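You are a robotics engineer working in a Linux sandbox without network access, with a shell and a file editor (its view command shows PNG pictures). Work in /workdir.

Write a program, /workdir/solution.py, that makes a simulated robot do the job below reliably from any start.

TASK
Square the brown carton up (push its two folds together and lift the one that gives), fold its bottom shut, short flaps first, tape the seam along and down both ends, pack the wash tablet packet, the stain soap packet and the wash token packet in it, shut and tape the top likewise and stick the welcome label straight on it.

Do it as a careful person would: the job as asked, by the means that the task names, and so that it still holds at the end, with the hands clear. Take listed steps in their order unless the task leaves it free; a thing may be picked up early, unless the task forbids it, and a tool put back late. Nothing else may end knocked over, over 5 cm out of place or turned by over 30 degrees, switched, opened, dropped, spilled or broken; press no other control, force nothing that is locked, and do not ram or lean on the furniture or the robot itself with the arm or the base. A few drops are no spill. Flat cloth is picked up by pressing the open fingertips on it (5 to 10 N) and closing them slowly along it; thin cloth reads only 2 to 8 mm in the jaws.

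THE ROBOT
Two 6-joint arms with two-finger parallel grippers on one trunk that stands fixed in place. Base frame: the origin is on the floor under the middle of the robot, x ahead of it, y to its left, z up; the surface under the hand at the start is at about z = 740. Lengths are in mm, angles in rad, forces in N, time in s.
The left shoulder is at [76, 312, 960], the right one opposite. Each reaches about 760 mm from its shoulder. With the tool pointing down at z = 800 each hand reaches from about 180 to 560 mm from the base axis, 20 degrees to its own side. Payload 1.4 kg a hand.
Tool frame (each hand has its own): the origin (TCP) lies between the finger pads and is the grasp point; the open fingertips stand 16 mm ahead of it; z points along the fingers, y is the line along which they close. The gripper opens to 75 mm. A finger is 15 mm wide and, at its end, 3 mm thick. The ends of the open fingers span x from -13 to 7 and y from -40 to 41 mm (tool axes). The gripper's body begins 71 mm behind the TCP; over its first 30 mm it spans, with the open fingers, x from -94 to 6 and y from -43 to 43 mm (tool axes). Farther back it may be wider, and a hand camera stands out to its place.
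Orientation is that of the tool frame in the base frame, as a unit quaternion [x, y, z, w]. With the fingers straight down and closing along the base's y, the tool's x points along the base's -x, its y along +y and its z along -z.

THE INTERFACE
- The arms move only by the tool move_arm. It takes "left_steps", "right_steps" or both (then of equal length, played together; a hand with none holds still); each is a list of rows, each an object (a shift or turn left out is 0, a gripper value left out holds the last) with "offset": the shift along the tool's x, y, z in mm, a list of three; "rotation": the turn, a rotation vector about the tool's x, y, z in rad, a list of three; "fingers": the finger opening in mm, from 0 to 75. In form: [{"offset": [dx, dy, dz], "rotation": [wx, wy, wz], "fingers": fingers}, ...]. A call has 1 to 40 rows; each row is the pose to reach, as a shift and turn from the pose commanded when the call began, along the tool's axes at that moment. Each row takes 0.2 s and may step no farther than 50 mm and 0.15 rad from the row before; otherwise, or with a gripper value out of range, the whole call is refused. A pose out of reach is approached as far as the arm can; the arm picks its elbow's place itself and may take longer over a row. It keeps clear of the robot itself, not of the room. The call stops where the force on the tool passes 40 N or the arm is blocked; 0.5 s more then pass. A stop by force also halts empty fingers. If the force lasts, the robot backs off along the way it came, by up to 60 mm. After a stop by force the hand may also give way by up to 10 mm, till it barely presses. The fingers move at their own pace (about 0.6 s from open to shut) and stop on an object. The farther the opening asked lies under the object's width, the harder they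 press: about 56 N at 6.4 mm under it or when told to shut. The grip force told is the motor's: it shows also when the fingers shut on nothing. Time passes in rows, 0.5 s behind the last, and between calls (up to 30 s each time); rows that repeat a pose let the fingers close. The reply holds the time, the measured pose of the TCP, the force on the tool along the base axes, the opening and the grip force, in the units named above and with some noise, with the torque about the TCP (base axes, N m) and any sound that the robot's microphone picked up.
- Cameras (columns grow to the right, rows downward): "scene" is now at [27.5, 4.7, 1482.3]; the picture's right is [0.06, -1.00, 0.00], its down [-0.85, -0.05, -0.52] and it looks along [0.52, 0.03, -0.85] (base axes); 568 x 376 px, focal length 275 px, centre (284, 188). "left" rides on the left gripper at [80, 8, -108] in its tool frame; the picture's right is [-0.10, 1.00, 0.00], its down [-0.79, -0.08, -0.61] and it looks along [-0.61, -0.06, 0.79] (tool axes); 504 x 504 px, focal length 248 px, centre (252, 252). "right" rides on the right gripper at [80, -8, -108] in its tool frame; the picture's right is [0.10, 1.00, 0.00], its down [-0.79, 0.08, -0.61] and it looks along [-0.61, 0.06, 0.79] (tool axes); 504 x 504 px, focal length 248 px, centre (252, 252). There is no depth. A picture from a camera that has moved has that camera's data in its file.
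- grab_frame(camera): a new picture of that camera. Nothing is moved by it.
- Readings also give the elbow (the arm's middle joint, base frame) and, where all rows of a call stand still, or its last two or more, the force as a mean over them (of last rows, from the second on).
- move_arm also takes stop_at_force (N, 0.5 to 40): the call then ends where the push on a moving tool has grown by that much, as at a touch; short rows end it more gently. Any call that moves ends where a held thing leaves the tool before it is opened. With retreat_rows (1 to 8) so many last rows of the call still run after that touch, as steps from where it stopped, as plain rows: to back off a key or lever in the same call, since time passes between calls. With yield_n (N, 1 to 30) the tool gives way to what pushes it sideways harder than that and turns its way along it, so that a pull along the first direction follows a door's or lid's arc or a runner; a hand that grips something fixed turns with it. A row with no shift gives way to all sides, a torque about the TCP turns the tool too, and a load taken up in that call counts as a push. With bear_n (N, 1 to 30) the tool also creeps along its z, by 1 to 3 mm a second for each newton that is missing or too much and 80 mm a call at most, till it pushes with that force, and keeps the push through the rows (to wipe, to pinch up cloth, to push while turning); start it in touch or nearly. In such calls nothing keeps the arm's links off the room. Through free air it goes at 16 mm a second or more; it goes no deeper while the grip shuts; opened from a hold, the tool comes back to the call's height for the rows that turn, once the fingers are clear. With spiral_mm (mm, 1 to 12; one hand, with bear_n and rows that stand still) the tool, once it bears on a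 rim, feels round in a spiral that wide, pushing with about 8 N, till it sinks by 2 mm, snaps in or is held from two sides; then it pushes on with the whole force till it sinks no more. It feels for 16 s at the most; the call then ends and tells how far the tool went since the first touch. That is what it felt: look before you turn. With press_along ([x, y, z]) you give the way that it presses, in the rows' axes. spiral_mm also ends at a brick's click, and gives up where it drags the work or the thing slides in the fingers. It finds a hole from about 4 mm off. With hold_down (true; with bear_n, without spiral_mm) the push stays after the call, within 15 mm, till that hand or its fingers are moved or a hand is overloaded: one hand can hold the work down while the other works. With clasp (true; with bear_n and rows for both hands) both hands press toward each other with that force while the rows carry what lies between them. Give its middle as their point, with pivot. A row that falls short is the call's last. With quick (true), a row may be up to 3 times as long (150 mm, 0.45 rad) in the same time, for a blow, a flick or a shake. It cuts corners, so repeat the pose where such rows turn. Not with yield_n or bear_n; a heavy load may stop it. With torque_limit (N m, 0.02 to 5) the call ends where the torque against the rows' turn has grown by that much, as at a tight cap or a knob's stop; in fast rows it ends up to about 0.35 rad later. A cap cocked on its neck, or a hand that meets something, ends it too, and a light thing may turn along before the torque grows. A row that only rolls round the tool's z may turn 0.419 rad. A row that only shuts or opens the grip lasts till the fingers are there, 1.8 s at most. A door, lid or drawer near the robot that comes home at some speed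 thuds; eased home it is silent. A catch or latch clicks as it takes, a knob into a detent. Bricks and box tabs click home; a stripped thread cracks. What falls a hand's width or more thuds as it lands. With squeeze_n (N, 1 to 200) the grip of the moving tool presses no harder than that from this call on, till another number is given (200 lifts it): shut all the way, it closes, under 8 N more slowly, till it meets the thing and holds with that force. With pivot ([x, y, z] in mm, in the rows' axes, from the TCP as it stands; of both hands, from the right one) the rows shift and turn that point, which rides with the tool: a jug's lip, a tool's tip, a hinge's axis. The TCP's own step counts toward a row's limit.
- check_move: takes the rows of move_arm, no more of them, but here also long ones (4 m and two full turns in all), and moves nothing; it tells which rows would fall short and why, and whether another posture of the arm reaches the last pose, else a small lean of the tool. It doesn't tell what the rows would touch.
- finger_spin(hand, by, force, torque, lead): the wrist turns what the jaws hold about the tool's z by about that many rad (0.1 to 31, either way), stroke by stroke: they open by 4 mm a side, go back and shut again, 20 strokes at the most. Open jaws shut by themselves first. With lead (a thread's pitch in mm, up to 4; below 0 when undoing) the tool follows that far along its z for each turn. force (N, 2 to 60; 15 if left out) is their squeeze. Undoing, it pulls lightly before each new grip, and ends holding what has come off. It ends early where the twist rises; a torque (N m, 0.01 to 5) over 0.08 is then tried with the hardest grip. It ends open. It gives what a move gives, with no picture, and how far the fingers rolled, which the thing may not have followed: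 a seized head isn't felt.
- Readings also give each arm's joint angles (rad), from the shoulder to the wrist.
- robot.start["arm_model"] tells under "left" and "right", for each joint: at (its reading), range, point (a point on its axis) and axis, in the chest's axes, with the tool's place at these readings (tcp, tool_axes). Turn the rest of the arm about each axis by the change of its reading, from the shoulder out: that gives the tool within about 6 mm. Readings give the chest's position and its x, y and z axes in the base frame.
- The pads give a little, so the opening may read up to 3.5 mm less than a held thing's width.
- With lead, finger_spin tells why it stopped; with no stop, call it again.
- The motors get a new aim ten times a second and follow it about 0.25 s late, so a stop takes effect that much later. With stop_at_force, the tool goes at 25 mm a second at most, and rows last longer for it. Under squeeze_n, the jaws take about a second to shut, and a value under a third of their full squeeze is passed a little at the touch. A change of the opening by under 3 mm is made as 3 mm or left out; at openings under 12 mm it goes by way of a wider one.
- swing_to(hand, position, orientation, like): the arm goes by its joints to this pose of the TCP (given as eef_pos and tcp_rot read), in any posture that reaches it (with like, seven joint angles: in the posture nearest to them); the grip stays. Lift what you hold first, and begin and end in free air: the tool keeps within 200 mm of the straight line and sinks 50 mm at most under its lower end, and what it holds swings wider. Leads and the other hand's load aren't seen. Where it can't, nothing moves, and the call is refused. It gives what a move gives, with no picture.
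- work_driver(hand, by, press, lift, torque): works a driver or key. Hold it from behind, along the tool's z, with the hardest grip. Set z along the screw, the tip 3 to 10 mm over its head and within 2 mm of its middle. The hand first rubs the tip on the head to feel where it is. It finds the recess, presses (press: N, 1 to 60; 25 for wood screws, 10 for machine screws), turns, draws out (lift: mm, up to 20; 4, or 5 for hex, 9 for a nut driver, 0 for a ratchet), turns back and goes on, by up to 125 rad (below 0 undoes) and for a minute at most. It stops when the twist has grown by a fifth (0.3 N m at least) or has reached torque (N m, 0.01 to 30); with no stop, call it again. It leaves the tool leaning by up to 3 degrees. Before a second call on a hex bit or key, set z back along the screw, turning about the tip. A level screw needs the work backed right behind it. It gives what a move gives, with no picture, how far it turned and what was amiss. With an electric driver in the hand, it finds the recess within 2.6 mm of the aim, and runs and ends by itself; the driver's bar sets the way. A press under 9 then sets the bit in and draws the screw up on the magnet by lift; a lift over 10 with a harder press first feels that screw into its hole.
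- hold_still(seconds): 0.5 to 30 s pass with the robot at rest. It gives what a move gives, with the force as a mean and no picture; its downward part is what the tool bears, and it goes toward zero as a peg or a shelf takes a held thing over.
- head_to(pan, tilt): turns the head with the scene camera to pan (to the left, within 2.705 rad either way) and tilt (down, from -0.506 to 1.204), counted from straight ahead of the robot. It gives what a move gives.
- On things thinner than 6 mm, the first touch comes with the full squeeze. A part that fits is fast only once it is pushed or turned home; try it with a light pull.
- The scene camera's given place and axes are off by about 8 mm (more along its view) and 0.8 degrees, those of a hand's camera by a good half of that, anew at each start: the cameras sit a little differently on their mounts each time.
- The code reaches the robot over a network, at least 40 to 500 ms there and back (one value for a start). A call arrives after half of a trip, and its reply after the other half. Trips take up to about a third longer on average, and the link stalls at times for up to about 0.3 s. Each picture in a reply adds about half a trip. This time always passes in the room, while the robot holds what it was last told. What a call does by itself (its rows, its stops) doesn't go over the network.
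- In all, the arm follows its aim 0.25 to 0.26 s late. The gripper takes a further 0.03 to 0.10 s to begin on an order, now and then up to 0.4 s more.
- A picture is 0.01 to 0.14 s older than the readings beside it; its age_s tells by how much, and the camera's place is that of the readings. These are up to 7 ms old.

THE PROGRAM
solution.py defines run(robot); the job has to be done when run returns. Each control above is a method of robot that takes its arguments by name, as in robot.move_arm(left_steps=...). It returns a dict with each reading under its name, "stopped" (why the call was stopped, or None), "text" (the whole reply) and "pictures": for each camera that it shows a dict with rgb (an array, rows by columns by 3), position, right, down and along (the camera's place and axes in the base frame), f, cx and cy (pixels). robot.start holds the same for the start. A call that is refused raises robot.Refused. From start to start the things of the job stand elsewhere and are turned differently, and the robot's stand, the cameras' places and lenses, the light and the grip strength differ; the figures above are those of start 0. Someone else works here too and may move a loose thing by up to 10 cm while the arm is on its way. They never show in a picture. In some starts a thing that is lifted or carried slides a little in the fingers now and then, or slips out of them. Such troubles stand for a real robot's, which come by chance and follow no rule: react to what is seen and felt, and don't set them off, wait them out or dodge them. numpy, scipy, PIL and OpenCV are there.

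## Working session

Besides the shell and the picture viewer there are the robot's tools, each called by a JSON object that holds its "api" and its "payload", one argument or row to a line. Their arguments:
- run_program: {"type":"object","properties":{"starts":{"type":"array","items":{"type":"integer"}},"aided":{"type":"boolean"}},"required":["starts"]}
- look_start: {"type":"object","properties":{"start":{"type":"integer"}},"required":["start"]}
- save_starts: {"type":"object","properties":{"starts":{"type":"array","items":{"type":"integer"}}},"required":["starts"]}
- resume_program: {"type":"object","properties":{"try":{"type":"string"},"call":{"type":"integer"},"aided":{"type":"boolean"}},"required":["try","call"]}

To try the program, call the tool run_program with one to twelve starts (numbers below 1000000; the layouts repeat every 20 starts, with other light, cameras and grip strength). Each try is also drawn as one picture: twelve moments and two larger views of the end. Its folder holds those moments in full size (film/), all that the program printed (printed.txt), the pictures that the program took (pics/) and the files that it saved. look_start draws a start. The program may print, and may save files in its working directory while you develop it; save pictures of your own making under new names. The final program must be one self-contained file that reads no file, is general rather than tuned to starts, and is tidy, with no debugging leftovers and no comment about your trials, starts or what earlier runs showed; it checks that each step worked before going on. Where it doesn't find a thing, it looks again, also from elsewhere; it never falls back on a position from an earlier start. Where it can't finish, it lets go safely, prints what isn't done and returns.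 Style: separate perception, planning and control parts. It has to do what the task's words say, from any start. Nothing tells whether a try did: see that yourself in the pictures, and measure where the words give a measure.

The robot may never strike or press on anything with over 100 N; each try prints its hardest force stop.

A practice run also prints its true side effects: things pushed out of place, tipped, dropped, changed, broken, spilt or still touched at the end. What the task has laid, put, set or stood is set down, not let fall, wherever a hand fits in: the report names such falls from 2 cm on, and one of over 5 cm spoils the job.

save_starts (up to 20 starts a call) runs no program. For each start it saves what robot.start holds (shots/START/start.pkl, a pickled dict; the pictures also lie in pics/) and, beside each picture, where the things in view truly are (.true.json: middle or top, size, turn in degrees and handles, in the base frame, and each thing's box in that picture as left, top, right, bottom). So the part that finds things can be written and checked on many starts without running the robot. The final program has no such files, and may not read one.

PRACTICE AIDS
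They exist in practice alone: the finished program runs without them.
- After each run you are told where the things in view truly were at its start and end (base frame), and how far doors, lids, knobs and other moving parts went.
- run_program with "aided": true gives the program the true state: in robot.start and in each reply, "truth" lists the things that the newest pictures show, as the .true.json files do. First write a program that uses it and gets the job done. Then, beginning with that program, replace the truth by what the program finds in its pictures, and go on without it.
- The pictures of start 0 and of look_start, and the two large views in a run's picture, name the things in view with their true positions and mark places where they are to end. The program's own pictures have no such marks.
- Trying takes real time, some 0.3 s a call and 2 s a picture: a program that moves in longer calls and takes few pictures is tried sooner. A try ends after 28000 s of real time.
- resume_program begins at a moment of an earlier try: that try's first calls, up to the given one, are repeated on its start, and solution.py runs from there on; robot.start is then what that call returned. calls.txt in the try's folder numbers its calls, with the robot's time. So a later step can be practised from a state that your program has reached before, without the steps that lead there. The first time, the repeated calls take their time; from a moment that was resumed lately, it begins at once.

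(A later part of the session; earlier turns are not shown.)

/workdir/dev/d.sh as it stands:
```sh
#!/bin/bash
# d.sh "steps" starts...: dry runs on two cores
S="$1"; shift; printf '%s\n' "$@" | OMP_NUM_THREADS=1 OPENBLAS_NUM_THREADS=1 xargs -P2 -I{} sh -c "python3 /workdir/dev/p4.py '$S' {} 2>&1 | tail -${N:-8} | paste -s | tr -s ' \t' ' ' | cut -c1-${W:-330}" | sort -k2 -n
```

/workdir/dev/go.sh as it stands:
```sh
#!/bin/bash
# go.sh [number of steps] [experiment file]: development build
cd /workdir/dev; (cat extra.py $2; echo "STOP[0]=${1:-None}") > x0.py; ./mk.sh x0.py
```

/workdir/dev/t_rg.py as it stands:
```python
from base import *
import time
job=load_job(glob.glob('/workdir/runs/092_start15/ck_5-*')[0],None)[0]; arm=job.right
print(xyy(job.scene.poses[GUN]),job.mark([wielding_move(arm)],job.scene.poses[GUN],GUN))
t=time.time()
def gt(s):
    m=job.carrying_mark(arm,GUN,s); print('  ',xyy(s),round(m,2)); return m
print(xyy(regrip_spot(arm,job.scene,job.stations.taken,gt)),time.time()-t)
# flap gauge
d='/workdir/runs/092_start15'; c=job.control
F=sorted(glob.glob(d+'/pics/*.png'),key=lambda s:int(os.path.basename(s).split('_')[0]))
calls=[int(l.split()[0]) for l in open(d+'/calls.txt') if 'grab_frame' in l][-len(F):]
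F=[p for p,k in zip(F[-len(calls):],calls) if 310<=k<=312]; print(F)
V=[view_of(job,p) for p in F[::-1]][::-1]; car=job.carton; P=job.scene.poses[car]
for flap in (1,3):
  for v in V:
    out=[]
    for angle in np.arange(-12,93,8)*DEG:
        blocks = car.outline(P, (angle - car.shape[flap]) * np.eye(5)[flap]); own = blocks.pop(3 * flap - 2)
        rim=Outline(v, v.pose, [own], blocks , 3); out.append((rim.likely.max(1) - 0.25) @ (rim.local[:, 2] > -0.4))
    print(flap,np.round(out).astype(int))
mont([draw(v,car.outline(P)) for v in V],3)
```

```bash
cd /workdir/dev; cat p4.py | cut -c1-220; cat ../src/u_tape.py ../src/w_run.py
```

```text
exec(open('/workdir/dev/base.py').read())
import lay
_take=Worker.take
def _t(s,arm,thing,pose):
    w=thing.width; thing.width=0
    try: _take(s,arm,thing,pose)
    finally: thing.width=w; s.control.robot._r.w[arm.name]=w; arm.width=w
Worker.take=_t; Arm.sag=lambda s,q:0; Contact.command=lambda s,g,f=None:g; Contact.learn=lambda s,g=0:0
Arm.pressing=lambda s,T,f,at=None:T
Stroke.heard=lambda s,k:0 if k=='snap' else CALLS[0]
short_flaps_in=shows_inside=lambda *a:True; long_flap_fold=lambda *a:46*DEG; sighted=lambda *a:None; colour_share=lambda *a:0; gone=lambda *a:False
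likeliest=lambda v,c,*a:c[0]; seam_taped=lambda *a:sys._getframe(1).f_code.co_name!='turn_over'; find=lambda v,t,tb,b,last:(last,0,2)
_lf=Job.lift_fold
def lf(s,h):
    sp=np.linalg.norm; _lf(s,h)
    s.carton.expect(corner=(76,10)); return 0
Job.lift_fold=lf
def job_of(st):
    J=Job(Spy(Fake(shot(st)))); S=J.scene; t=tdict(lay.truth(st).values())
    for f in glob.glob('/workdir/dev/k/known%d.pkl'%st): t={**pickle.load(open(f,'rb')),**t}
    f=sorted(glob.glob(f'/workdir/runs/*_start{st}/ck_survey*.pkl')+glob.glob(f'/workdir/runs/*_start{st}/ck_1-find*.pkl'))
    if f:
        O=load_job(f[-1],None)[0]; S.table=O.scene.table; S.poses={(J.carton if isinstance(k,Carton) else k):v for k,v in O.scene.poses.items()}
    else:
        V,t=pickle.load(open(f'/workdir/dev/k/v{st}.pkl','rb')); S.table=find_table(V['scene'][0])
        S.poses=true_things(t); S.poses[J.carton]=moved_to(true_pose(t['carton']),carry(true_pose(t['carton']),[75,0,-2]))
    S.unseen=S.sides(S.table[:,1].min(),S.table[:,1].max())
    if S.poses[LABEL][0,1]<0: S.poses[LABEL]=S.poses[LABEL]@turn(EZ,np.pi)
    J.eyes.update=lambda *a:True; J.control.view=lambda a=None:None
    return J
if __name__=='__main__':
  for st in map(int,sys.argv[2:]):
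    J=job_of(st); print('\n==',st,end=' '); J.eyes.stand_back(rest_pose,OPEN)
    for name,step in J.steps()[1:int(sys.argv[1])]:
        t0=time.time()
        try: step()
        except Trouble as e:
            import traceback; print('  FAIL',name,e,'<'.join(f.name for f in traceback.extract_tb(e.__traceback__)[::-1] if f.name!='g')); break
        if time.time()-t0>15: print('  ',name,'%.0fs'%(time.time()-t0))
        if name=='tape the bottom': print('   gun',*[xyy(T) for T in J.taken_from[GUN]])
        if name=='make room': print('  ',*[xyy(J.scene.poses[p]) for p in PACKETS])
    print('   calls',CALLS[0]); CALLS[0]=0
class TapeWork(CartonWork):
    """Taping a seam."""

    def tape_seam(self):
        """Tape the upper seam; a second strip goes over one that was heard to fail."""
        carton = self.carton
        if not self.right.holding:
            self.fold_shut()
            self.fetch_gun()
        try:
            sound = self.lay_strip() or self.lay_strip()
            self.put_back(self.right)
            self.eyes.locate(carton)
            if not seam_taped(self.eyes.views, self.scene.poses[carton] @ carton.middle()):
                raise Trouble("the tape does not cover the seam")
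        except Trouble:
            carton.expect(long=(65, 25))
            raise
        if not sound:
            raise Trouble("the tape does not reach down both ends in one piece")

    def fetch_gun(self):
        """Take the gun in the grip for taping; it has to be turned round on the table for that."""
        arm, scene = self.right, self.scene
        if self.mark([wielding_move(arm)], scene.poses[GUN], GUN) < -0.5:
            self.carry_low(arm, GUN, regrip_spot(arm, scene, self.stations.taken, functools.partial(self.carrying_mark, arm, GUN)))
            self.eyes.confirm(GUN, [arm])
        path = self.approach(GUN, lambda pose: self.ways([wielding_move(arm)], pose, GUN), GUN.opening)[arm]
        self.take(arm, GUN, path[1])
        self.control.follow({arm: path[0]}, 10)

    def return_gun(self):
        home = self.taken_from[GUN][0]
        for _ in range(3):
            if np.less(gap_between(self.scene.poses[GUN], home), (15, 0.15)).all():
                return
            self.carry_low(self.right, GUN, home)
            self.eyes.confirm(GUN, [self.right])
        raise Trouble("the tape gun is not back in its place")

    def hold_flaps_down(self):
        """Press both long flaps flat with the left hand's fingers astride the seam."""
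        carton, control, arm = self.carton, self.control, self.left
        astride = taping_moves(self.arms)[1]
        path = self.approach(carton, lambda pose: self.ways([astride], facing_ahead(pose) @ carton.middle(), carton), OPEN)[arm]
        fingers = Contact(arm)
        control.settle({arm: path[0]}, 3)
        control.follow({arm: shift(0, 0, 35) @ path[1]}, 10)
        control.follow({arm: fingers.command(shift(0, 0, 15) @ path[1], -8 * EZ)}, 6, fingers={arm: (OPEN, 50)})
        for force in (12, 12, HOLDING_FORCE):
            fingers.learn()
            control.follow({arm: fingers.command(path[1], -force * EZ)}, 6)
        carton.expect(long=(89, 2))
        self.eyes.glance(carton, [arm])

    def shift_hold(self, move, force, stroke, ahead):
        """Take the left hand to another hold on the carton, clear of the gun's places ahead, while the roller holds it."""
        control, left, right = self.control, self.left, self.right
        gun = right.balls(right.joints(stroke.pose(*np.transpose(ahead)))).reshape(-1, 4)
        path = move.path(facing_ahead(self.scene.poses[self.carton]) @ self.carton.middle(), self.around(self.carton), gun)
        control.lift([left], 40)
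        control.travel(left, path[0], 0, step=25)
        control.follow({left: path[1]}, 10)
        control.follow({left: left.pressing(path[1], -force * EZ)}, 8)

    def lay_strip(self):
        """Lay one strip up the far end, along the seam and down the near end, and cut it. Returns whether it sounded right."""
        carton, control, (left, right) = self.carton, self.control, self.arms
        self.hold_flaps_down()
        stroke = Stroke(control, facing_ahead(self.scene.poses[carton]) @ carton.middle() @ LANE)
        beside, behind = taping_moves(self.arms)[2:]
        control.travel(right, stroke.pose(*STROKE[0]), step=25)
        for _ in range(2):
            stroke.roll(*STROKE[0])
        stroke.up_far_end()
        if not stroke.heard("rip"):
            raise Trouble("the tape does not stick")
        astride = True
        for along in np.linspace(-90, 106, 12):
            if astride and ball_gap(right.balls(right.joints(stroke.pose(*on_top(along + 8)))), left.balls()) < 10:
                stroke.roll(*on_top(stroke.at()[0]), (0, -9))
                self.shift_hold(beside, 12, stroke, [on_top(s) for s in range(-90, 110, 40)])
                astride = False
            stroke.roll(*on_top(along), (0, -ROLLING_FORCE))
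        self.shift_hold(behind, HOLDING_FORCE, stroke, STROKE[-5:])
        along_top = stroke.heard("rip")
        stroke.down_near_end()
        sound = stroke.heard("rip") > along_top and not stroke.heard("snap")
        stroke.cut()
        control.lift([left], 50)
        control.travel(left, rest_pose(left))
        return sound

class Job(PacketWork, TapeWork, LabelWork):
    """The steps in their order. Each checks its result and can be begun again after trouble."""

    def steps(self):
        packing = [("pack the " + packet.name, functools.partial(self.pack, packet)) for packet in PACKETS]
        return [("find the things", self.eyes.survey), ("make room", self.make_room),
                ("square the carton up", self.square_up), ("stand the carton up", self.stand_up),
                ("fold the bottom shut", self.fold_shut), ("tape the bottom", self.tape_seam),
                ("turn the carton over", self.turn_over), *packing,
                ("fold the top shut", self.fold_shut), ("tape the top", self.tape_seam),
                ("put the tape gun back", self.return_gun), ("stick the label on", self.stick_label)]

    def make_room(self):
        self.stations = Stations(self.scene, self.arms, self.carton)
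        self.clear_packets()

    def attempt(self, name, step):
        """Do a step, beginning it again after trouble. Returns whether it is done."""
        for again in range(4):
            try:
                if again:
                    self.recover()
                if self.stations and set(self.eyes.review()) & set(PACKETS):
                    self.clear_packets()
                step()
                return True
            except Exception as trouble:
                print("Trouble (%s): %s." % (name, trouble))
        return False

    def let_go(self):
        """Get the hands off the work and put down what they hold, but for the peeled label. Returns what they have lost."""
        control, lost = self.control, []
        for arm in self.arms:
            if arm.emptied():
                lost.append(arm.holding)
                arm.holding = None
            if clearance(arm.balls(), self.scene.blocks()) < 15:
                control.ease_off(arm, None if arm.holding else {arm: max(arm.width, 20)})
        for arm in self.arms:
            if arm.holding not in (None, PEELED):
                with contextlib.suppress(Trouble):
                    control.travel(arm.other, rest_pose(arm.other))
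                self.put_back(arm)
        return lost

    def recover(self):
        """Free the hands and look for the things again."""
        for thing in self.let_go():
            try:
                self.eyes.locate(thing)
            except Trouble:
                if thing is GUN:        # a packet may have fallen into the carton
                    raise
        if self.stations:
            self.eyes.locate(self.carton)
            if self.carton.shape[[2, 4]].min() > 45 * DEG:
                for arm in self.arms:
                    self.gauge_long_flap(arm)

    def withdraw(self):
        """Leave the hands empty and clear of everything."""
        for action in (self.let_go, functools.partial(self.eyes.stand_back, rest_pose, OPEN)):
            try:
                action()
            except Exception as trouble:
                print("Trouble (clear the hands): %s." % trouble)


def run(robot):
    job = Job(robot)
    steps = job.steps()
    while steps and job.attempt(*steps[0]):
        del steps[0]
    job.withdraw()
    print("Not done: %s." % ", ".join(name for name, _ in steps) if steps else "Done.")
```

```bash
cd /workdir/dev; sed -i '/regrip_spot/d' t_rg.py; python3 t_rg.py
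```

```text
[ 518 -543  136] -inf
['/workdir/runs/092_start15/pics/338_scene.png', '/workdir/runs/092_start15/pics/339_left.png', '/workdir/runs/092_start15/pics/340_right.png']
1 [ 2  2  3  0 -1 10  0  9 10  1  0  0  0  8]
1 [ 1  2  3  3  5  7  9 11  8 -3 -3 -3 -2 -3]
1 [7 7 7 7 6 8 5 0 0 0 0 0 0 0]
3 [-1 -2 -3 -2 -2  2 13 13 10  3  0 -1  3  7]
3 [-1 -1 -2  0  3  2  4 14  7  3 -1  1  5  1]
3 [ 6  6  8  7  7  8  5  6  6 -5 -5 -5 -5 -6]
```

View /tmp/a.png

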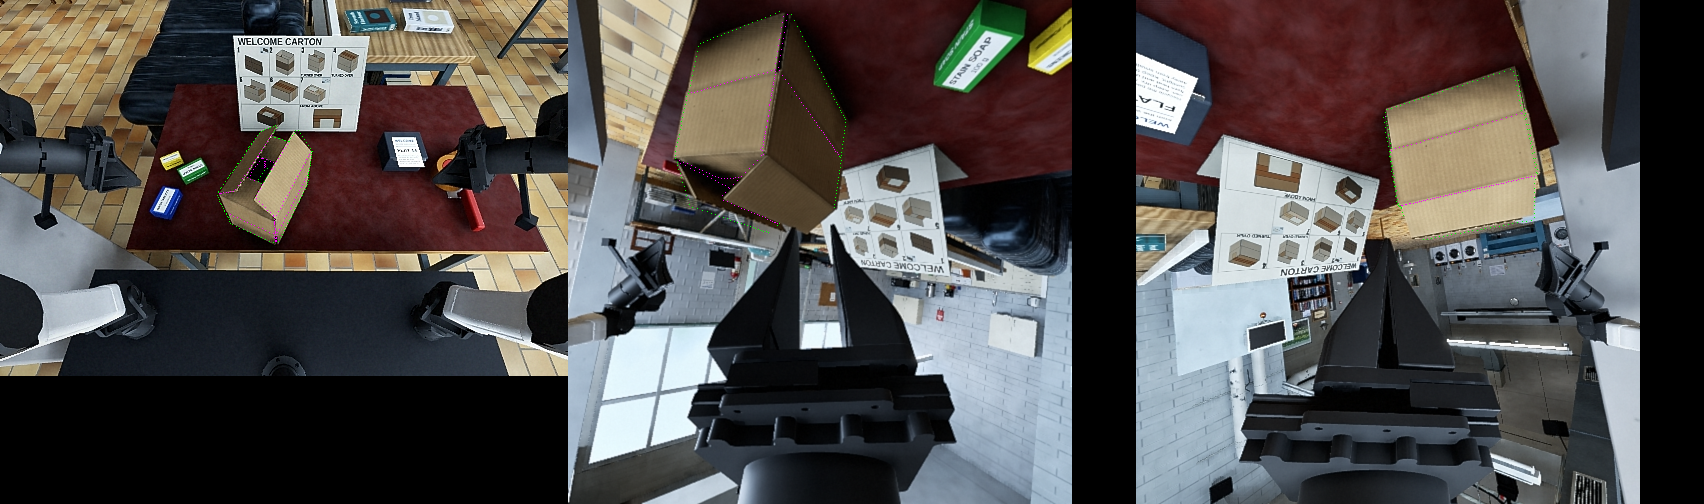

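```bash
cd /workdir/dev; sed -i 's/likeliest=lambda v,c,\*a:c\[0\]/likeliest=lambda v,c,*a:c[1]/' p4.py; N=6 W=400 ./d.sh 20 0 3 11 13; ./go.sh
```

```text
 == 0 [540 280 -92] [320 340 -80] [500 400 -64] gun [ 428 -510 -5] [ 420 -525 40] calls 447
 == 3 make room 20s [540 340 78] [ 440 520 -116] [ 460 420 -158] gun [ 397 -412 -12] [ 395 -425 48] calls 443
 == 11 make room 17s [540 260 94] [420 400 119] [260 420 138] gun [ 494 -508 1] [ 495 -500 46] calls 442
 == 13 [480 420 169] [340 340 45] [ 500 280 -162] gun [ 467 -532 -10] [ 445 -550 35] calls 442
```

```bash
cd /workdir/src; cat m_control.py n_stroke.py t_packets.py v_label.py
```

```text
# ======================================================================================================================
# Control
# ======================================================================================================================


def in_rows(paths, step, spin):
    """Cut paths of equal length into rows no longer than a step and a spin."""
    gaps = [gap_between(path[:-1], path[1:]) for path in paths.values()]
    time = np.r_[0, np.cumsum(np.max([np.maximum(d / step, a / spin) for d, a in gaps], 0) + 1e-6)]
    long = np.flatnonzero(np.diff(time) > 1)
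    corners = np.unique(np.r_[0, long, long + 1, len(time) - 1])
    ticks = np.concatenate([np.linspace(time[a], time[b], int(np.ceil(time[b] - time[a])) + 1)[1:]
                            for a, b in zip(corners, corners[1:])])
    at = np.interp(ticks, time, np.arange(len(time)))
    leg = np.minimum(at.astype(int), len(time) - 2)
    return {arm: blend(path[leg], path[leg + 1], at - leg) for arm, path in paths.items()}


class Control:
    """Moves the two arms and takes pictures. Poses are true ones; the robot is told them in its own terms."""

    def __init__(self, robot, scene):
        self.robot, self.scene = robot, scene
        self.left, self.right = self.arms = Arm("left"), Arm("right")
        self.left.other, self.right.other = self.right, self.left
        self.nominal = {arm: Arm(arm.name) for arm in self.arms}    # the arms as the robot believes them to be
        self.scene_camera = None                                    # its true pose, once that is known
        self.unsure = set(self.arms)                                # arms whose command is known only roughly
        self.halted, self.sounds = None, []
        self.note(robot.start)
        self.told = {arm: self.read_joints(arm) for arm in self.arms}       # the postures last commanded
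        for arm, nominal in self.nominal.items():
            arm.camera = nominal.camera = inv(nominal.pose(self.told[arm])) @ told_pose(robot.start["pictures"][arm.name])

    def note(self, reply):
        self.reply = reply
        self.sounds += [str(value) for key, value in reply.items() if "heard" in key or "sound" in key]
        for arm in self.arms:
            arm.q, arm.width = self.read_joints(arm), reply[arm.name + "_width"]

    def read_joints(self, arm):
        T = shift(self.reply[arm.name + "_eef_pos"])
        T[:3, :3] = Rotation.from_quat(self.reply[arm.name + "_tcp_rot"]).as_matrix()
        return self.nominal[arm].joints(T)

    def meant(self, arm):
        """The posture that the last command should give in free air."""
        return self.told[arm] - arm.sag(self.told[arm])

    def aim(self, arm):
        return arm.pose(self.meant(arm))

    def view(self, arm=None):
        """A new picture of a hand's camera, or of the scene camera."""
        name = arm.name if arm else "scene"
        picture = self.robot.grab_frame(camera=name)["pictures"][name]
        pose = told_pose(picture) if self.scene_camera is None else self.scene_camera
        if arm:
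            arm.q = self.nominal[arm].joints(told_pose(picture) @ inv(self.nominal[arm].camera))
            pose = arm.pose() @ arm.camera
        return View(picture, pose, np.concatenate([a.hiding() for a in self.arms]))

    def play(self, rows, fingers=None, **options):
        """Send rows of poses ({arm: poses}, of equal length). Returns how many were done before any halt.

        `fingers` gives for an arm an opening, or a first and a last one.
        """
        postures = {arm: arm.joints(poses) for arm, poses in rows.items()}
        postures = {arm: within_limits(q + arm.sag(q)) for arm, q in postures.items()}
        count = len(next(iter(rows.values())))
        for first in range(0, count, 40):
            steps = {}
            for arm, q in postures.items():
                relative = inv(self.nominal[arm].pose(self.told[arm])) @ self.nominal[arm].pose(q[first:first + 40])
                steps[arm.name + "_steps"] = [dict(offset=p.tolist(), rotation=w.tolist())
                                              for p, w in zip(place(relative), rotvec(relative))]
                if fingers and arm in fingers:
                    ramp = np.linspace(*np.broadcast_to(fingers[arm], 2), count + 1)[1 + first:]
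                    for row, opening in zip(steps[arm.name + "_steps"], ramp):
                        row["fingers"] = float(opening)
            strain = {arm: self.told[arm] - arm.q for arm in rows}
            try:
                self.note(self.robot.move_arm(**steps, **options))
            except self.robot.Refused as refusal:
                raise Trouble("a move was refused: %s" % refusal) from None
            self.halted = self.reply["stopped"] or next(("%s: %s" % item for item in self.reply.items() if "out of reach" in item[0]), None)
            if self.reply["stopped"]:
                self.told.update({arm: arm.q for arm in rows})
            elif self.halted:
                self.told.update({arm: arm.q + strain[arm] for arm in rows})
                self.unsure |= set(rows)
            if self.halted:
                return first + int(re.findall(r"row (\d+)", self.halted + " row 1")[0]) - 1
            self.told.update({arm: q[first:first + 40][-1] for arm, q in postures.items()})
        return count

    def follow(self, paths, step=20.0, spin=0.1, fingers=None, **options):
        """Go straight from pose to pose ({arm: pose or poses}), the hands in step with each other."""
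        for _ in range(8):
            rows = in_rows({arm: np.r_[self.aim(arm)[None], np.reshape(path, (-1, 4, 4))] for arm, path in paths.items()}, step, spin)
            done = self.play(rows, fingers, **options)
            if not self.halted or "stop_at_force" in options:
                return
            if "left the tool" not in self.halted or any(arm.holding for arm in paths):
                break
            paths = {arm: poses[done:] for arm, poses in rows.items()}      # empty fingers that brush card can seem to lose it
            fingers = fingers and {arm: np.ravel(opening)[-1] for arm, opening in fingers.items()}
        raise Trouble("a move ended early: " + self.halted)

    def grip(self, arms, opening, **options):
        self.play({arm: self.aim(arm)[None] for arm in arms}, dict.fromkeys(arms, opening), **options)

    def lift(self, arms, by=50.0):
        """Stop pressing and go straight up."""
        self.follow({arm: shift(0, 0, np.array([6, by])) @ arm.pose() for arm in arms}, 12)

    def ease_off(self, arm, fingers=None):
        """Stop pressing and draw a hand back a little, as far as that can be done."""
        back = shift(0, 0, 20) @ arm.pose() @ shift(0, 0, -25)
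        self.play(in_rows({arm: np.array([self.aim(arm), arm.pose()])}, 10, 0.1), fingers)
        self.play(in_rows({arm: np.array([self.aim(arm), back])}, 10, 0.1))

    def restate(self, arm):
        """Tell a hand in free air its pose outright, if a call that fell short has left its command in doubt."""
        if arm in self.unsure:
            q = within_limits(self.told[arm], 0.05)
            self.told[arm], T = q, self.nominal[arm].pose(q)
            with contextlib.suppress(self.robot.Refused):
                self.note(self.robot.swing_to(hand=arm.name, position=place(T).tolist(), like=np.insert(q, 2, 0).tolist(),
                                              orientation=Rotation.from_matrix(T[:3, :3]).as_quat().tolist()))
                self.unsure.discard(arm)

    def travel(self, arm, goal, opening=None, without=(), step=40.0):
        """Bring a hand to a pose through free air, round whatever is in the way."""
        q = arm.joints(goal)
        if joint_margin(q) < -0.02:
            raise Trouble("a place is out of the %s hand's reach" % arm.name)
        hand = arm.hand_balls() if opening is None else np.r_[arm.hand_balls(max(opening, arm.width)), finger_balls(min(opening, arm.width))]
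        for room in (22, 35, 50):
            self.restate(arm)
            way = route(arm, arm.q, q, hand, self.scene.blocks(without), arm.other.hiding(), room)
            postures = [np.linspace(a, b, int(np.abs(b - a).max() / 0.05) + 2)[1:] for a, b in zip(way, way[1:])]
            try:
                return self.follow({arm: arm.pose(np.concatenate(postures))}, step, 0.13 * step / 40, None if opening is None else {arm: opening})
            except Trouble:
                if room == 50 or "out of reach" not in (self.halted or ""):
                    raise

    def corrected(self, arm, goal, gain=1.0):
        """The command that should bring a hand to a pose under the load that it bears now."""
        return arm.pose(within_limits(self.meant(arm) + gain * (arm.joints(goal) - arm.q)))

    def settle(self, goals, within=1.5):
        """Take up the sag and friction of the joints, so that the hands reach the given poses."""
        for _ in range(3):
            if all(np.linalg.norm(place(T @ TIP) - arm.tip()) < within for arm, T in goals.items()):
                break
            self.follow({arm: self.corrected(arm, T) for arm, T in goals.items()})


class Contact:
    """Leads a tool point from pose to pose while it bears on something, and learns what the stiffness model misses."""

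    def __init__(self, arm, point=place(TIP)):
        self.arm, self.point = arm, point
        self.trim, self.goal, self.normal = np.zeros(6), None, None

    def at(self):
        return carry(self.arm.pose(), self.point)

    def command(self, goal, force=np.zeros(3)):
        arm, q = self.arm, self.arm.joints(goal)
        self.goal, self.normal = goal, unit(force + 1e-9) * np.any(force)
        return arm.pose(q + arm.strain(q, force, self.point) + self.trim)

    def learn(self, gain=0.6):
        """Trim the next commands by what the last one has missed, except in the direction of the force."""
        along = self.normal * ((self.at() - carry(self.goal, self.point)) @ self.normal)
        self.trim = np.clip(self.trim + gain * (self.arm.joints(shift(along) @ self.goal) - self.arm.q), -0.12, 0.12)


ROLLING_FORCE, HOLDING_FORCE = 6.0, 20.0        # tape sticks from about 4 N on; the carton must not slide under that


class Stroke:
    """Leads the tape gun's roller round the carton. The roller's touches correct the lane, and the tape's sounds are counted."""

    def __init__(self, control, lane):
        self.control, self.arm, self.lane = control, control.right, lane
        self.roller = Contact(self.arm, carry(inv(self.arm.grip), ROLLER))
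        self.first_sound = len(control.sounds)

    def pose(self, along, up, slope):
        return self.lane @ gun_in_lane(along, up, slope) @ self.arm.grip

    def at(self):
        return carry(inv(self.lane), self.roller.at())

    def heard(self, sound):
        return " ".join(self.control.sounds[self.first_sound:]).count(sound)

    def roll(self, along, up, slope, push=(0, 0), feel=10.0, gain=0.6):
        """Lead the roller to a place; where it pushes, it keeps to the surface that it has met."""
        goal, force = np.array([along, 0.0, up]), np.array([push[0], 0.0, push[1]])
        normal = unit(force + 1e-9) * np.any(force)
        goal += normal * np.clip((self.at() - goal) @ normal, -feel, feel)
        self.control.follow({self.arm: self.roller.command(self.pose(goal[0], goal[2], slope), self.lane[:3, :3] @ force)}, 6)
        self.roller.learn(gain)
        if (self.at() - [along, 0, up]) @ normal > 22:
            raise Trouble("the carton gave way under the tape gun")

    def stick(self, along, up, slope, way):
        """Press the roller on an end wall until the tape is heard to stick. Returns the push to go on with."""
        before = self.heard("rip")
        self.roll(along, up, slope, (2.5 * way, 0), feel=0)
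        for force in (4, 5, 6, 7):
            self.roll(along, up, slope, (force * way, 0))
            if self.heard("rip") > before:
                break
        return max(ROLLING_FORCE, force + 0.5) * way, 0

    def up_far_end(self):
        for _ in range(2):
            self.roll(-END - 20, -START_DEPTH, 95)
        push = self.stick(-END, -START_DEPTH, 95, 1)
        self.lane = self.lane @ shift(np.clip(self.at()[0] + END - 1, -15, 15), 0, 0)
        for up, slope in ((-22, 94), (-13, 92), (-5, 91)):
            self.roll(-END, up, slope, push)
        self.roll(-END, -2, 90)
        for _ in range(3):
            self.roll(-END + 2, 17, 90)
            if self.at()[2] > 13:
                break
        for _ in range(4):
            self.roll(-102, 15, 82, (0, -1), feel=0, gain=0.8)
            if self.at()[0] > -107:
                break
        self.roll(-101, 12, 80, (0, -ROLLING_FORCE))

    def down_near_end(self):
        self.lane = self.lane @ shift(0, 0, np.clip(self.at()[2] + 1 - ROLLER_RADIUS, -10, 10))
        self.roll(END - 12, 13, 40, gain=0.3)
        self.roll(END + 4, 6, 39, gain=0.5)
        for _ in range(4):
            self.roll(END + 7, -14, 38, gain=0.7)
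            if self.at()[2] < -9:
                break
        push = self.stick(END, -13, 38, -1)
        for up in (-23, -33, -CUT_DEPTH, -CUT_DEPTH):
            self.roll(END, up, 38, push)

    def cut(self):
        """Tip the gun against the near end until its blade is heard to cut, and take it away."""
        before = self.heard("snap")
        for slope in range(44, 75, 6):
            self.roll(END, -CUT_DEPTH, slope, (-ROLLING_FORCE, 0))
            if self.heard("snap") > before:
                break
        self.roll(END + 30, -38, 55)


class PacketWork(CartonWork):
    """Moving the packets out of the way, and into the carton."""

    def clear_packets(self):
        for packet in sorted(set(PACKETS) & set(self.scene.poses), key=lambda packet: self.scene.poses[packet][0, 3]):
            self.park(packet)

    def park(self, packet):
        """See to it that a packet lies where the left hand can take it from above, and off the stations."""
        for _ in range(5):
            spot = parking_spot(self.left, packet, self.scene, self.stations, functools.partial(self.carrying_mark, self.left, packet))
            if spot is None:
                self.drag_packet(packet)
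            elif gap_between(spot, self.scene.poses[packet])[0] > 0:
                self.carry_low(self.left, packet, spot)
            else:
                return
            self.eyes.confirm(packet, [self.left])
        raise Trouble("the %s cannot be got out of the way" % packet.name)

    def pack(self, packet):
        """Put a packet in the carton, unless it has got there already, and see it there."""
        arm, carton = self.left, self.carton
        if packet in self.scene.poses:
            self.crosswise()
            self.lower_in(packet)
        else:
            self.control.travel(arm, self.ways([packing_move(arm, packet)], facing_right(self.scene.poses[carton]) @ carton.middle(), carton)[arm][0], 0)
        self.eyes.confirm(carton, [arm])
        if not any(shows_inside(view, packet, self.scene.poses[carton] @ carton.middle()) for view in self.eyes.views):
            self.eyes.locate(packet)
            raise Trouble("the %s is not in the carton" % packet.name)

    def lower_in(self, packet):
        arm, control, carton = self.left, self.control, self.carton
        if self.mark([picking_move(arm, packet)], self.scene.poses[packet], packet) < -0.8:
            self.park(packet)
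        path = self.approach(packet, lambda pose: self.ways([picking_move(arm, packet)], pose, packet), packet.opening)[arm]
        self.take(arm, packet, path[1])
        control.follow({arm: path[0]}, 12)
        path = self.approach(carton, lambda pose: self.ways([packing_move(arm, packet)], facing_right(pose) @ carton.middle(), carton), None)[arm]
        control.settle({arm: path[0]}, 2.5)
        control.follow({arm: path[1:-1]}, 12)
        self.set_down(arm, path[-1] @ inv(arm.grip), packet.width + 9)
        del self.scene.poses[packet]
        if packet is TABLETS:
            push = self.ways([stowing_move(arm)], facing_right(self.scene.poses[carton]) @ carton.middle(), carton)[arm]
            control.follow({arm: push[0]}, 8)
            control.grip([arm], 0)
            control.follow({arm: push[1:]}, 6)
        control.follow({arm: path[-2::-1]}, 12)

    def drag_packet(self, packet):
        arm, control = self.left, self.control
        path = self.approach(packet, lambda pose: self.ways([dragging_move(arm, packet, dragging_route(arm, packet, self.scene))], HERE, packet))[arm]
        control.follow({arm: path[1]}, 10)
        control.follow({arm: dragging(arm, path[1:-1], 4)}, 10)
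        control.lift([arm])
        self.scene.poses[packet] = shift(place(path[-2]) - place(path[1])) @ self.scene.poses[packet]


class LabelWork(CartonWork):
    """Putting the label on the shut carton."""
    roll = None             # of the right hand about its fingers, from the feeder to the carton
    label_place = None      # on the carton, once the label has been laid there

    def stick_label(self):
        if self.label_place is None:
            if not self.right.holding:
                spot, self.roll = labelling_spot(self.right, self.carton, self.scene)
                self.move_shut(spot)
                self.peel_label(self.roll)
            self.lay_label(self.roll)
        self.smooth_label()

    def label_spot(self, pose, roll):
        """Of the places for the label on the carton at a pose, the one where both hands have the most room."""
        arm, move, blocks = self.right, laying_move(self.right, roll), self.around(self.carton)

        def mark(spot):
            laying, way = move.best(spot, blocks, None, HOPELESS)
            held = arm.balls(arm.joints(spot @ move.paths[way, 5]))
            return min(laying, dabbing_move(self.left, [(0, -10, 0)]).best(spot, blocks, held, HOPELESS)[0])

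        return max(pose @ self.carton.middle() @ LABEL_SPOTS, key=mark)

    def peel_label(self, roll):
        """Pinch the label's end, led by the hand's own camera, and draw it off the feeder."""
        control, arm = self.control, self.right
        path = self.approach(LABEL, lambda pose: self.ways([peeling_move(arm, roll)], pose, LABEL), 34)[arm]
        label = self.scene.poses[LABEL]
        path = inv(label) @ path
        for pose in path[:2]:
            control.follow({arm: label @ pose}, 8)
            seen = sighted(control.view(arm), LABEL, label)
            label = label if seen is None else seen
            control.settle({arm: label @ pose}, 1.2)
        control.follow({arm: [control.aim(arm)] * 5}, fingers={arm: (34, 6)}, squeeze_n=200)
        control.grip([arm], 0)
        control.follow({arm: label @ path[2:]}, 8)
        far_end = carry(label, [(x, y, 0) for x in np.linspace(-30, 30, 7) for y in np.linspace(20, 50, 4)])
        if colour_share([control.view(arm)], far_end, ["white"]) > 0.5:
            raise Trouble("the label has stayed on its feeder")
        arm.holding, arm.grip = PEELED, label_pinch(BITE - LABEL.size[1] / 2, 0, -DROOP, roll)

    def lay_label(self, roll):
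        """Lay the label on the carton, and pin it there with the left hand while the right one lets go."""
        carton, control, (left, right) = self.carton, self.control, self.arms
        path = self.approach(carton, lambda pose: self.ways([laying_move(right, roll)], self.label_spot(pose, roll), carton), None)[right]
        spot = self.label_spot(self.scene.poses[carton], roll)
        pin = dabbing_move(left, [(0, 35, 0), (0, 12, 0), (0, -10, 0)]).path(spot, self.around(carton), right.balls(right.joints(path[5])))
        control.settle({right: path[0]})
        right.holding, self.label_place = None, inv(self.scene.poses[carton]) @ spot
        control.follow({right: control.corrected(right, path[1])}, 6)
        control.follow({right: path[2:6]}, 5)
        control.travel(left, pin[0], 0)
        control.follow({left: dabs(left, pin[1:-1], 7)[:-1]}, 14)
        control.follow({right: shift(0, 0, 5) @ path[5]}, 3, fingers={right: (0, 12)})
        control.follow({right: path[6:]}, 5)
        control.lift([left], 45)

    def find_label(self):
        """The label's pose on the carton."""
        carton, scene = self.carton, self.scene
        self.eyes.locate(carton)
        spot = scene.poses[carton] @ self.label_place
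        found = find(self.eyes.views, PEELED, scene.table, scene.outlines([carton]), spot)
        if found is None or gap_between(found[0], spot)[0] > 60:
            raise Trouble("the label is not on the carton")
        return found[0]

    def smooth_label(self):
        """Press the whole label down, from its middle outward, and see that it lies straight."""
        arm, control = self.left, self.control
        spots = [(x, y, 0) for x in (0, -26, 26) for y in np.linspace(49, -49, 7)]
        path = dabbing_move(arm, spots).path(self.find_label(), self.around(self.carton), arm.other.balls())
        control.travel(arm, path[0], 0)
        control.follow({arm: np.r_[dabs(arm, path[1:-1], 7), path[-1:]]}, 14)
        askew = wrap(yaw_of(self.find_label()) - yaw_of(self.scene.poses[self.carton]), np.pi / 2)
        if abs(askew) > 8 * DEG:
            print("The label lies %.0f degrees askew." % abs(askew / DEG))


def dabs(arm, poses, force):
    """Commands that press the fingertips down at one pose after the other."""
    above, pressed = shift(0, 0, 12) @ poses, arm.pressing(poses, -force * EZ)
    return np.stack([above, above, pressed, pressed, pressed, above], 1).reshape(-1, 4, 4)
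```

{"api": "run_program", "payload": {
  "starts": [15,16,17],
  "aided": true
}}

```text
start 15: the program ran to its end; ended at 1286 s after 770 calls; force stops 0; side effects: none; picture: runs/093_start15/film.png
truly, at the start (base frame, mm): brown carton middle [445.0, -30.0, 742.0], turned -90.0 degrees; wash tablet packet middle [623.0, 130.0, 758.0], turned -13.0 degrees; brown carton inside top [400.0, -30.0, 818.0], turned -90.0 degrees; stain soap packet middle [616.0, 258.0, 755.0], turned 124.0 degrees; wash token packet middle [633.0, 38.0, 755.0], turned -83.0 degrees; welcome label middle [540.0, -385.0, 815.0], turned -90.0 degrees; brown carton back bottom flap middle [356.0, -180.0, 751.0], turned to 0.0 degrees (shut 90.0, open 0.0); brown carton front bottom flap middle [356.0, -30.0, 742.0], turned to 0.0 degrees (shut 90.0, open 0.0); brown carton back wall middle [445.0, -180.0, 751.0], turned to 178.0 degrees (shut 90.0, open 0.0); brown carton left bottom flap middle [360.0, 5.0, 748.0], turned to 0.0 degrees (shut 90.0, open 0.0); brown carton left wall middle [445.0, 5.0, 748.0], turned to 2.0 degrees (shut 90.0, open 0.0); brown carton back top flap middle [534.0, -180.0, 751.0], turned to 0.0 degrees (shut 90.0, open 0.0); brown carton front top flap middle [534.0, -30.0, 742.0], turned to 0.0 degrees (shut 90.0, open 0.0); brown carton left top flap middle [530.0, 5.0, 748.0], turned to 0.0 degrees (shut 90.0, open 0.0); label feeder middle [566.0, -385.0, 777.0], turned -90.0 degrees
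truly, at the end (base frame, mm): brown carton middle [348.0, -48.0, 866.0], turned -25.0 degrees; wash tablet packet middle [400.0, 276.0, 758.0], turned -13.0 degrees; brown carton inside top [380.0, 22.0, 911.0], turned -25.0 degrees; stain soap packet middle [521.0, 297.0, 755.0], turned 125.0 degrees; wash token packet middle [443.0, 378.0, 755.0], turned -44.0 degrees; welcome label middle [540.0, -385.0, 815.0], turned -90.0 degrees; red tape gun middle [428.0, -550.0, 769.0], turned 43.0 degrees; label feeder middle [566.0, -385.0, 777.0], turned -90.0 degrees; brown carton back wall middle [418.0, 89.0, 866.0], turned to 92.6 degrees (shut 90.0, open 0.0); brown carton back bottom flap middle [402.0, 54.0, 917.0], turned to 90.4 degrees (shut 90.0, open 0.0); brown carton left bottom flap middle [316.0, 50.0, 912.0], turned to 91.2 degrees (shut 90.0, open 0.0); brown carton left wall middle [282.0, 67.0, 866.0], turned to 87.4 degrees (shut 90.0, open 0.0)
truly, parts that move: brown carton back bottom flap turns from 90 (shut) to 0 (open) degrees: 0 at the start, -2.8 to 90.4 on the way, 90.4 at the end; brown carton front bottom flap turns from 90 (shut) to 0 (open) degrees: 0 at the start, 0 to 90.4 on the way, 90.2 at the end; brown carton back wall turns from 90 (shut) to 0 (open) degrees: 178 at the start, 47.9 to 178 on the way, 92.6 at the end; brown carton left bottom flap turns from 90 (shut) to 0 (open) degrees: 0 at the start, -0.2 to 166.3 on the way, 91.2 at the end; brown carton left wall turns from 90 (shut) to 0 (open) degrees: 2 at the start, 2 to 132.1 on the way, 87.4 at the end; brown carton back top flap turns from 90 (shut) to 0 (open) degrees: 0 at the start, -2.6 to 3.2 on the way, -0.2 at the end; brown carton front top flap turns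 from 90 (shut) to 0 (open) degrees: 0 at the start, -1.8 to 2.6 on the way, 1.2 at the end; brown carton left top flap turns from 90 (shut) to 0 (open) degrees: 0 at the start, 0 to 3.7 on the way, 1 at the end
Trouble (find the things): the tape gun is not to be found.
Trouble (tape the bottom): a move ended early: right hand out of reach, approached as far as the arm can: row 8 (row 8: the arm would meet the other arm; short by 6.0 mm and 0.017 rad).
Trouble (tape the bottom): a move ended early: right hand out of reach, approached as far as the arm can: row 8 (row 8: the arm would meet the other arm; short by 5.0 mm and 0.017 rad).
Trouble (tape the bottom): the tape does not cover the seam.
Trouble (tape the bottom): the tape does not cover the seam.
Not done: tape the bottom

start 16: the program ran to its end; ended at 1243 s after 697 calls; force stops 0; side effects: none; picture: runs/093_start16/film.png
truly, at the start (base frame, mm): brown carton middle [388.0, 18.0, 742.0], turned -75.0 degrees; wash tablet packet middle [428.0, 343.0, 758.0], turned -33.0 degrees; brown carton inside top [345.0, 6.0, 818.0], turned -75.0 degrees; stain soap packet middle [345.0, 197.0, 755.0], turned 173.0 degrees; wash token packet middle [576.0, 198.0, 755.0], turned -89.0 degrees; welcome label middle [452.0, -306.0, 815.0], turned -97.0 degrees; brown carton back bottom flap middle [341.0, -150.0, 751.0], turned to 0.0 degrees (shut 90.0, open 0.0); brown carton back wall middle [427.0, -127.0, 751.0], turned to 178.0 degrees (shut 90.0, open 0.0); brown carton front bottom flap middle [302.0, -5.0, 742.0], turned to 0.0 degrees (shut 90.0, open 0.0); brown carton left bottom flap middle [297.0, 29.0, 748.0], turned to 0.0 degrees (shut 90.0, open 0.0); brown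 carton left wall middle [379.0, 52.0, 748.0], turned to 2.0 degrees (shut 90.0, open 0.0); brown carton back top flap middle [513.0, -104.0, 751.0], turned to 0.0 degrees (shut 90.0, open 0.0); brown carton front top flap middle [474.0, 41.0, 742.0], turned to 0.0 degrees (shut 90.0, open 0.0); brown carton left top flap middle [461.0, 74.0, 748.0], turned to 0.0 degrees (shut 90.0, open 0.0); label feeder middle [478.0, -309.0, 777.0], turned -97.0 degrees
truly, at the end (base frame, mm): brown carton middle [356.0, -26.0, 866.0], turned -26.0 degrees; wash tablet packet middle [328.0, 417.0, 758.0], turned 12.0 degrees; brown carton inside top [390.0, 43.0, 911.0], turned -26.0 degrees; stain soap packet middle [485.0, 416.0, 755.0], turned 158.0 degrees; wash token packet middle [543.0, 237.0, 755.0], turned -89.0 degrees; welcome label middle [452.0, -306.0, 815.0], turned -97.0 degrees; red tape gun middle [448.0, -502.0, 769.0], turned 49.0 degrees; label feeder middle [478.0, -309.0, 777.0], turned -97.0 degrees; brown carton back bottom flap middle [413.0, 75.0, 917.0], turned to 90.3 degrees (shut 90.0, open 0.0); brown carton back wall middle [430.0, 109.0, 866.0], turned to 92.6 degrees (shut 90.0, open 0.0); brown carton left bottom flap middle [326.0, 73.0, 913.0], turned to 90.3 degrees (shut 90.0, open 0.0); brown carton left wall middle [293.0, 91.0, 866.0], turned to 87.4 degrees (shut 90.0, open 0.0)
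truly, parts that move: brown carton back bottom flap turns from 90 (shut) to 0 (open) degrees: 0 at the start, -2.2 to 90.3 on the way, 90.3 at the end; brown carton back wall turns from 90 (shut) to 0 (open) degrees: 178 at the start, 45 to 178 on the way, 92.6 at the end; brown carton front bottom flap turns from 90 (shut) to 0 (open) degrees: 0 at the start, 0 to 90.3 on the way, 90.3 at the end; brown carton left bottom flap turns from 90 (shut) to 0 (open) degrees: 0 at the start, -0.4 to 166.1 on the way, 90.3 at the end; brown carton left wall turns from 90 (shut) to 0 (open) degrees: 2 at the start, 2 to 135 on the way, 87.4 at the end; brown carton back top flap turns from 90 (shut) to 0 (open) degrees: 0 at the start, -2.1 to 3.9 on the way, 0.8 at the end; brown carton front top flap turns from 90 (shut) to 0 (open) degrees: 0 at the start, -2.4 to 2.8 on the way, -0.9 at the end; brown carton left top flap turns from 90 (shut) to 0 (open) degrees: 0 at the start, 0 to 2.8 on the way, 0.7 at the end
Trouble (find the things): the tape gun is not to be found.
Trouble (fold the bottom shut): a long flap has not stayed bent.
Trouble (tape the bottom): the tape does not cover the seam.
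Trouble (tape the bottom): a move ended early: right hand out of reach, approached as far as the arm can: row 7 (row 7: the arm would meet the other arm; short by 3.0 mm and 0.017 rad).
Trouble (tape the bottom): the tape does not cover the seam.
Trouble (tape the bottom): a move ended early: right hand out of reach, approached as far as the arm can: row 7 (row 7: the arm would meet the other arm; short by 4.0 mm and 0.017 rad).
Not done: tape the bottom

start 17: the program ran to its end; ended at 271 s after 187 calls; force stops 0; side effects: wc tablets is still touched; picture: runs/093_start17/film.png
truly, at the start (base frame, mm): brown carton middle [419.0, 190.0, 742.0], turned -68.0 degrees; wash tablet packet middle [661.0, 489.0, 758.0], turned -91.0 degrees; brown carton inside top [378.0, 173.0, 818.0], turned -68.0 degrees; stain soap packet middle [718.0, 378.0, 755.0], turned 92.0 degrees; wash token packet middle [619.0, 268.0, 755.0], turned 148.0 degrees; welcome label middle [607.0, -177.0, 815.0], turned -66.0 degrees; brown carton back bottom flap middle [394.0, 18.0, 751.0], turned to 0.0 degrees (shut 90.0, open 0.0); brown carton left wall middle [406.0, 223.0, 748.0], turned to 2.0 degrees (shut 90.0, open 0.0); brown carton left bottom flap middle [327.0, 190.0, 748.0], turned to 0.0 degrees (shut 90.0, open 0.0); brown carton front bottom flap middle [337.0, 156.0, 742.0], turned to 0.0 degrees (shut 90.0, open 0.0); brown carton left top flap middle [484.0, 255.0, 748.0], turned to 0.0 degrees (shut 90.0, open 0.0); brown carton back wall middle [476.0, 51.0, 751.0], turned to 178.0 degrees (shut 90.0, open 0.0); brown carton front top flap middle [501.0, 224.0, 742.0], turned to 0.0 degrees (shut 90.0, open 0.0); brown carton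 back top flap middle [558.0, 85.0, 751.0], turned to 0.0 degrees (shut 90.0, open 0.0); label feeder middle [631.0, -167.0, 777.0], turned -66.0 degrees
truly, at the end (base frame, mm): wash tablet packet middle [399.0, 419.0, 1108.0], turned -163.0 degrees; brown carton inside top [378.0, 173.0, 818.0], turned -68.0 degrees; stain soap packet middle [718.0, 378.0, 755.0], turned 92.0 degrees; wash token packet middle [508.0, 391.0, 755.0], turned 149.0 degrees; welcome label middle [607.0, -177.0, 815.0], turned -66.0 degrees; brown carton left top flap middle [484.0, 255.0, 748.0], turned to 0.0 degrees (shut 90.0, open 0.0); brown carton left wall middle [406.0, 223.0, 748.0], turned to 2.0 degrees (shut 90.0, open 0.0); brown carton left bottom flap middle [327.0, 190.0, 748.0], turned to 0.0 degrees (shut 90.0, open 0.0); brown carton front top flap middle [501.0, 224.0, 742.0], turned to 0.0 degrees (shut 90.0, open 0.0); red tape gun middle [595.0, -377.0, 769.0], turned -19.0 degrees
truly, parts that move: brown carton back bottom flap turns from 90 (shut) to 0 (open) degrees: 0 at the start, 0 to 0 on the way, 0 at the end; brown carton left wall turns from 90 (shut) to 0 (open) degrees: 2 at the start, 2 to 2 on the way, 2 at the end; brown carton left bottom flap turns from 90 (shut) to 0 (open) degrees: 0 at the start, 0 to 0 on the way, 0 at the end; brown carton front bottom flap turns from 90 (shut) to 0 (open) degrees: 0 at the start, 0 to 0 on the way, 0 at the end; brown carton left top flap turns from 90 (shut) to 0 (open) degrees: 0 at the start, 0 to 0 on the way, 0 at the end; brown carton back wall turns from 90 (shut) to 0 (open) degrees: 178 at the start, 178 to 178 on the way, 178 at the end; brown carton front top flap turns from 90 (shut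) to 0 (open) degrees: 0 at the start, 0 to 0 on the way, 0 at the end; brown carton back top flap turns from 90 (shut) to 0 (open) degrees: 0 at the start, 0 to 0 on the way, 0 at the end
Trouble (make room): the wash tablet packet was missed.
Trouble (make room): the wash tablet packet is not to be found.
Trouble (make room): the wash tablet packet is not to be found.
Trouble (make room): the wash tablet packet is not to be found.
Not done: make room
```

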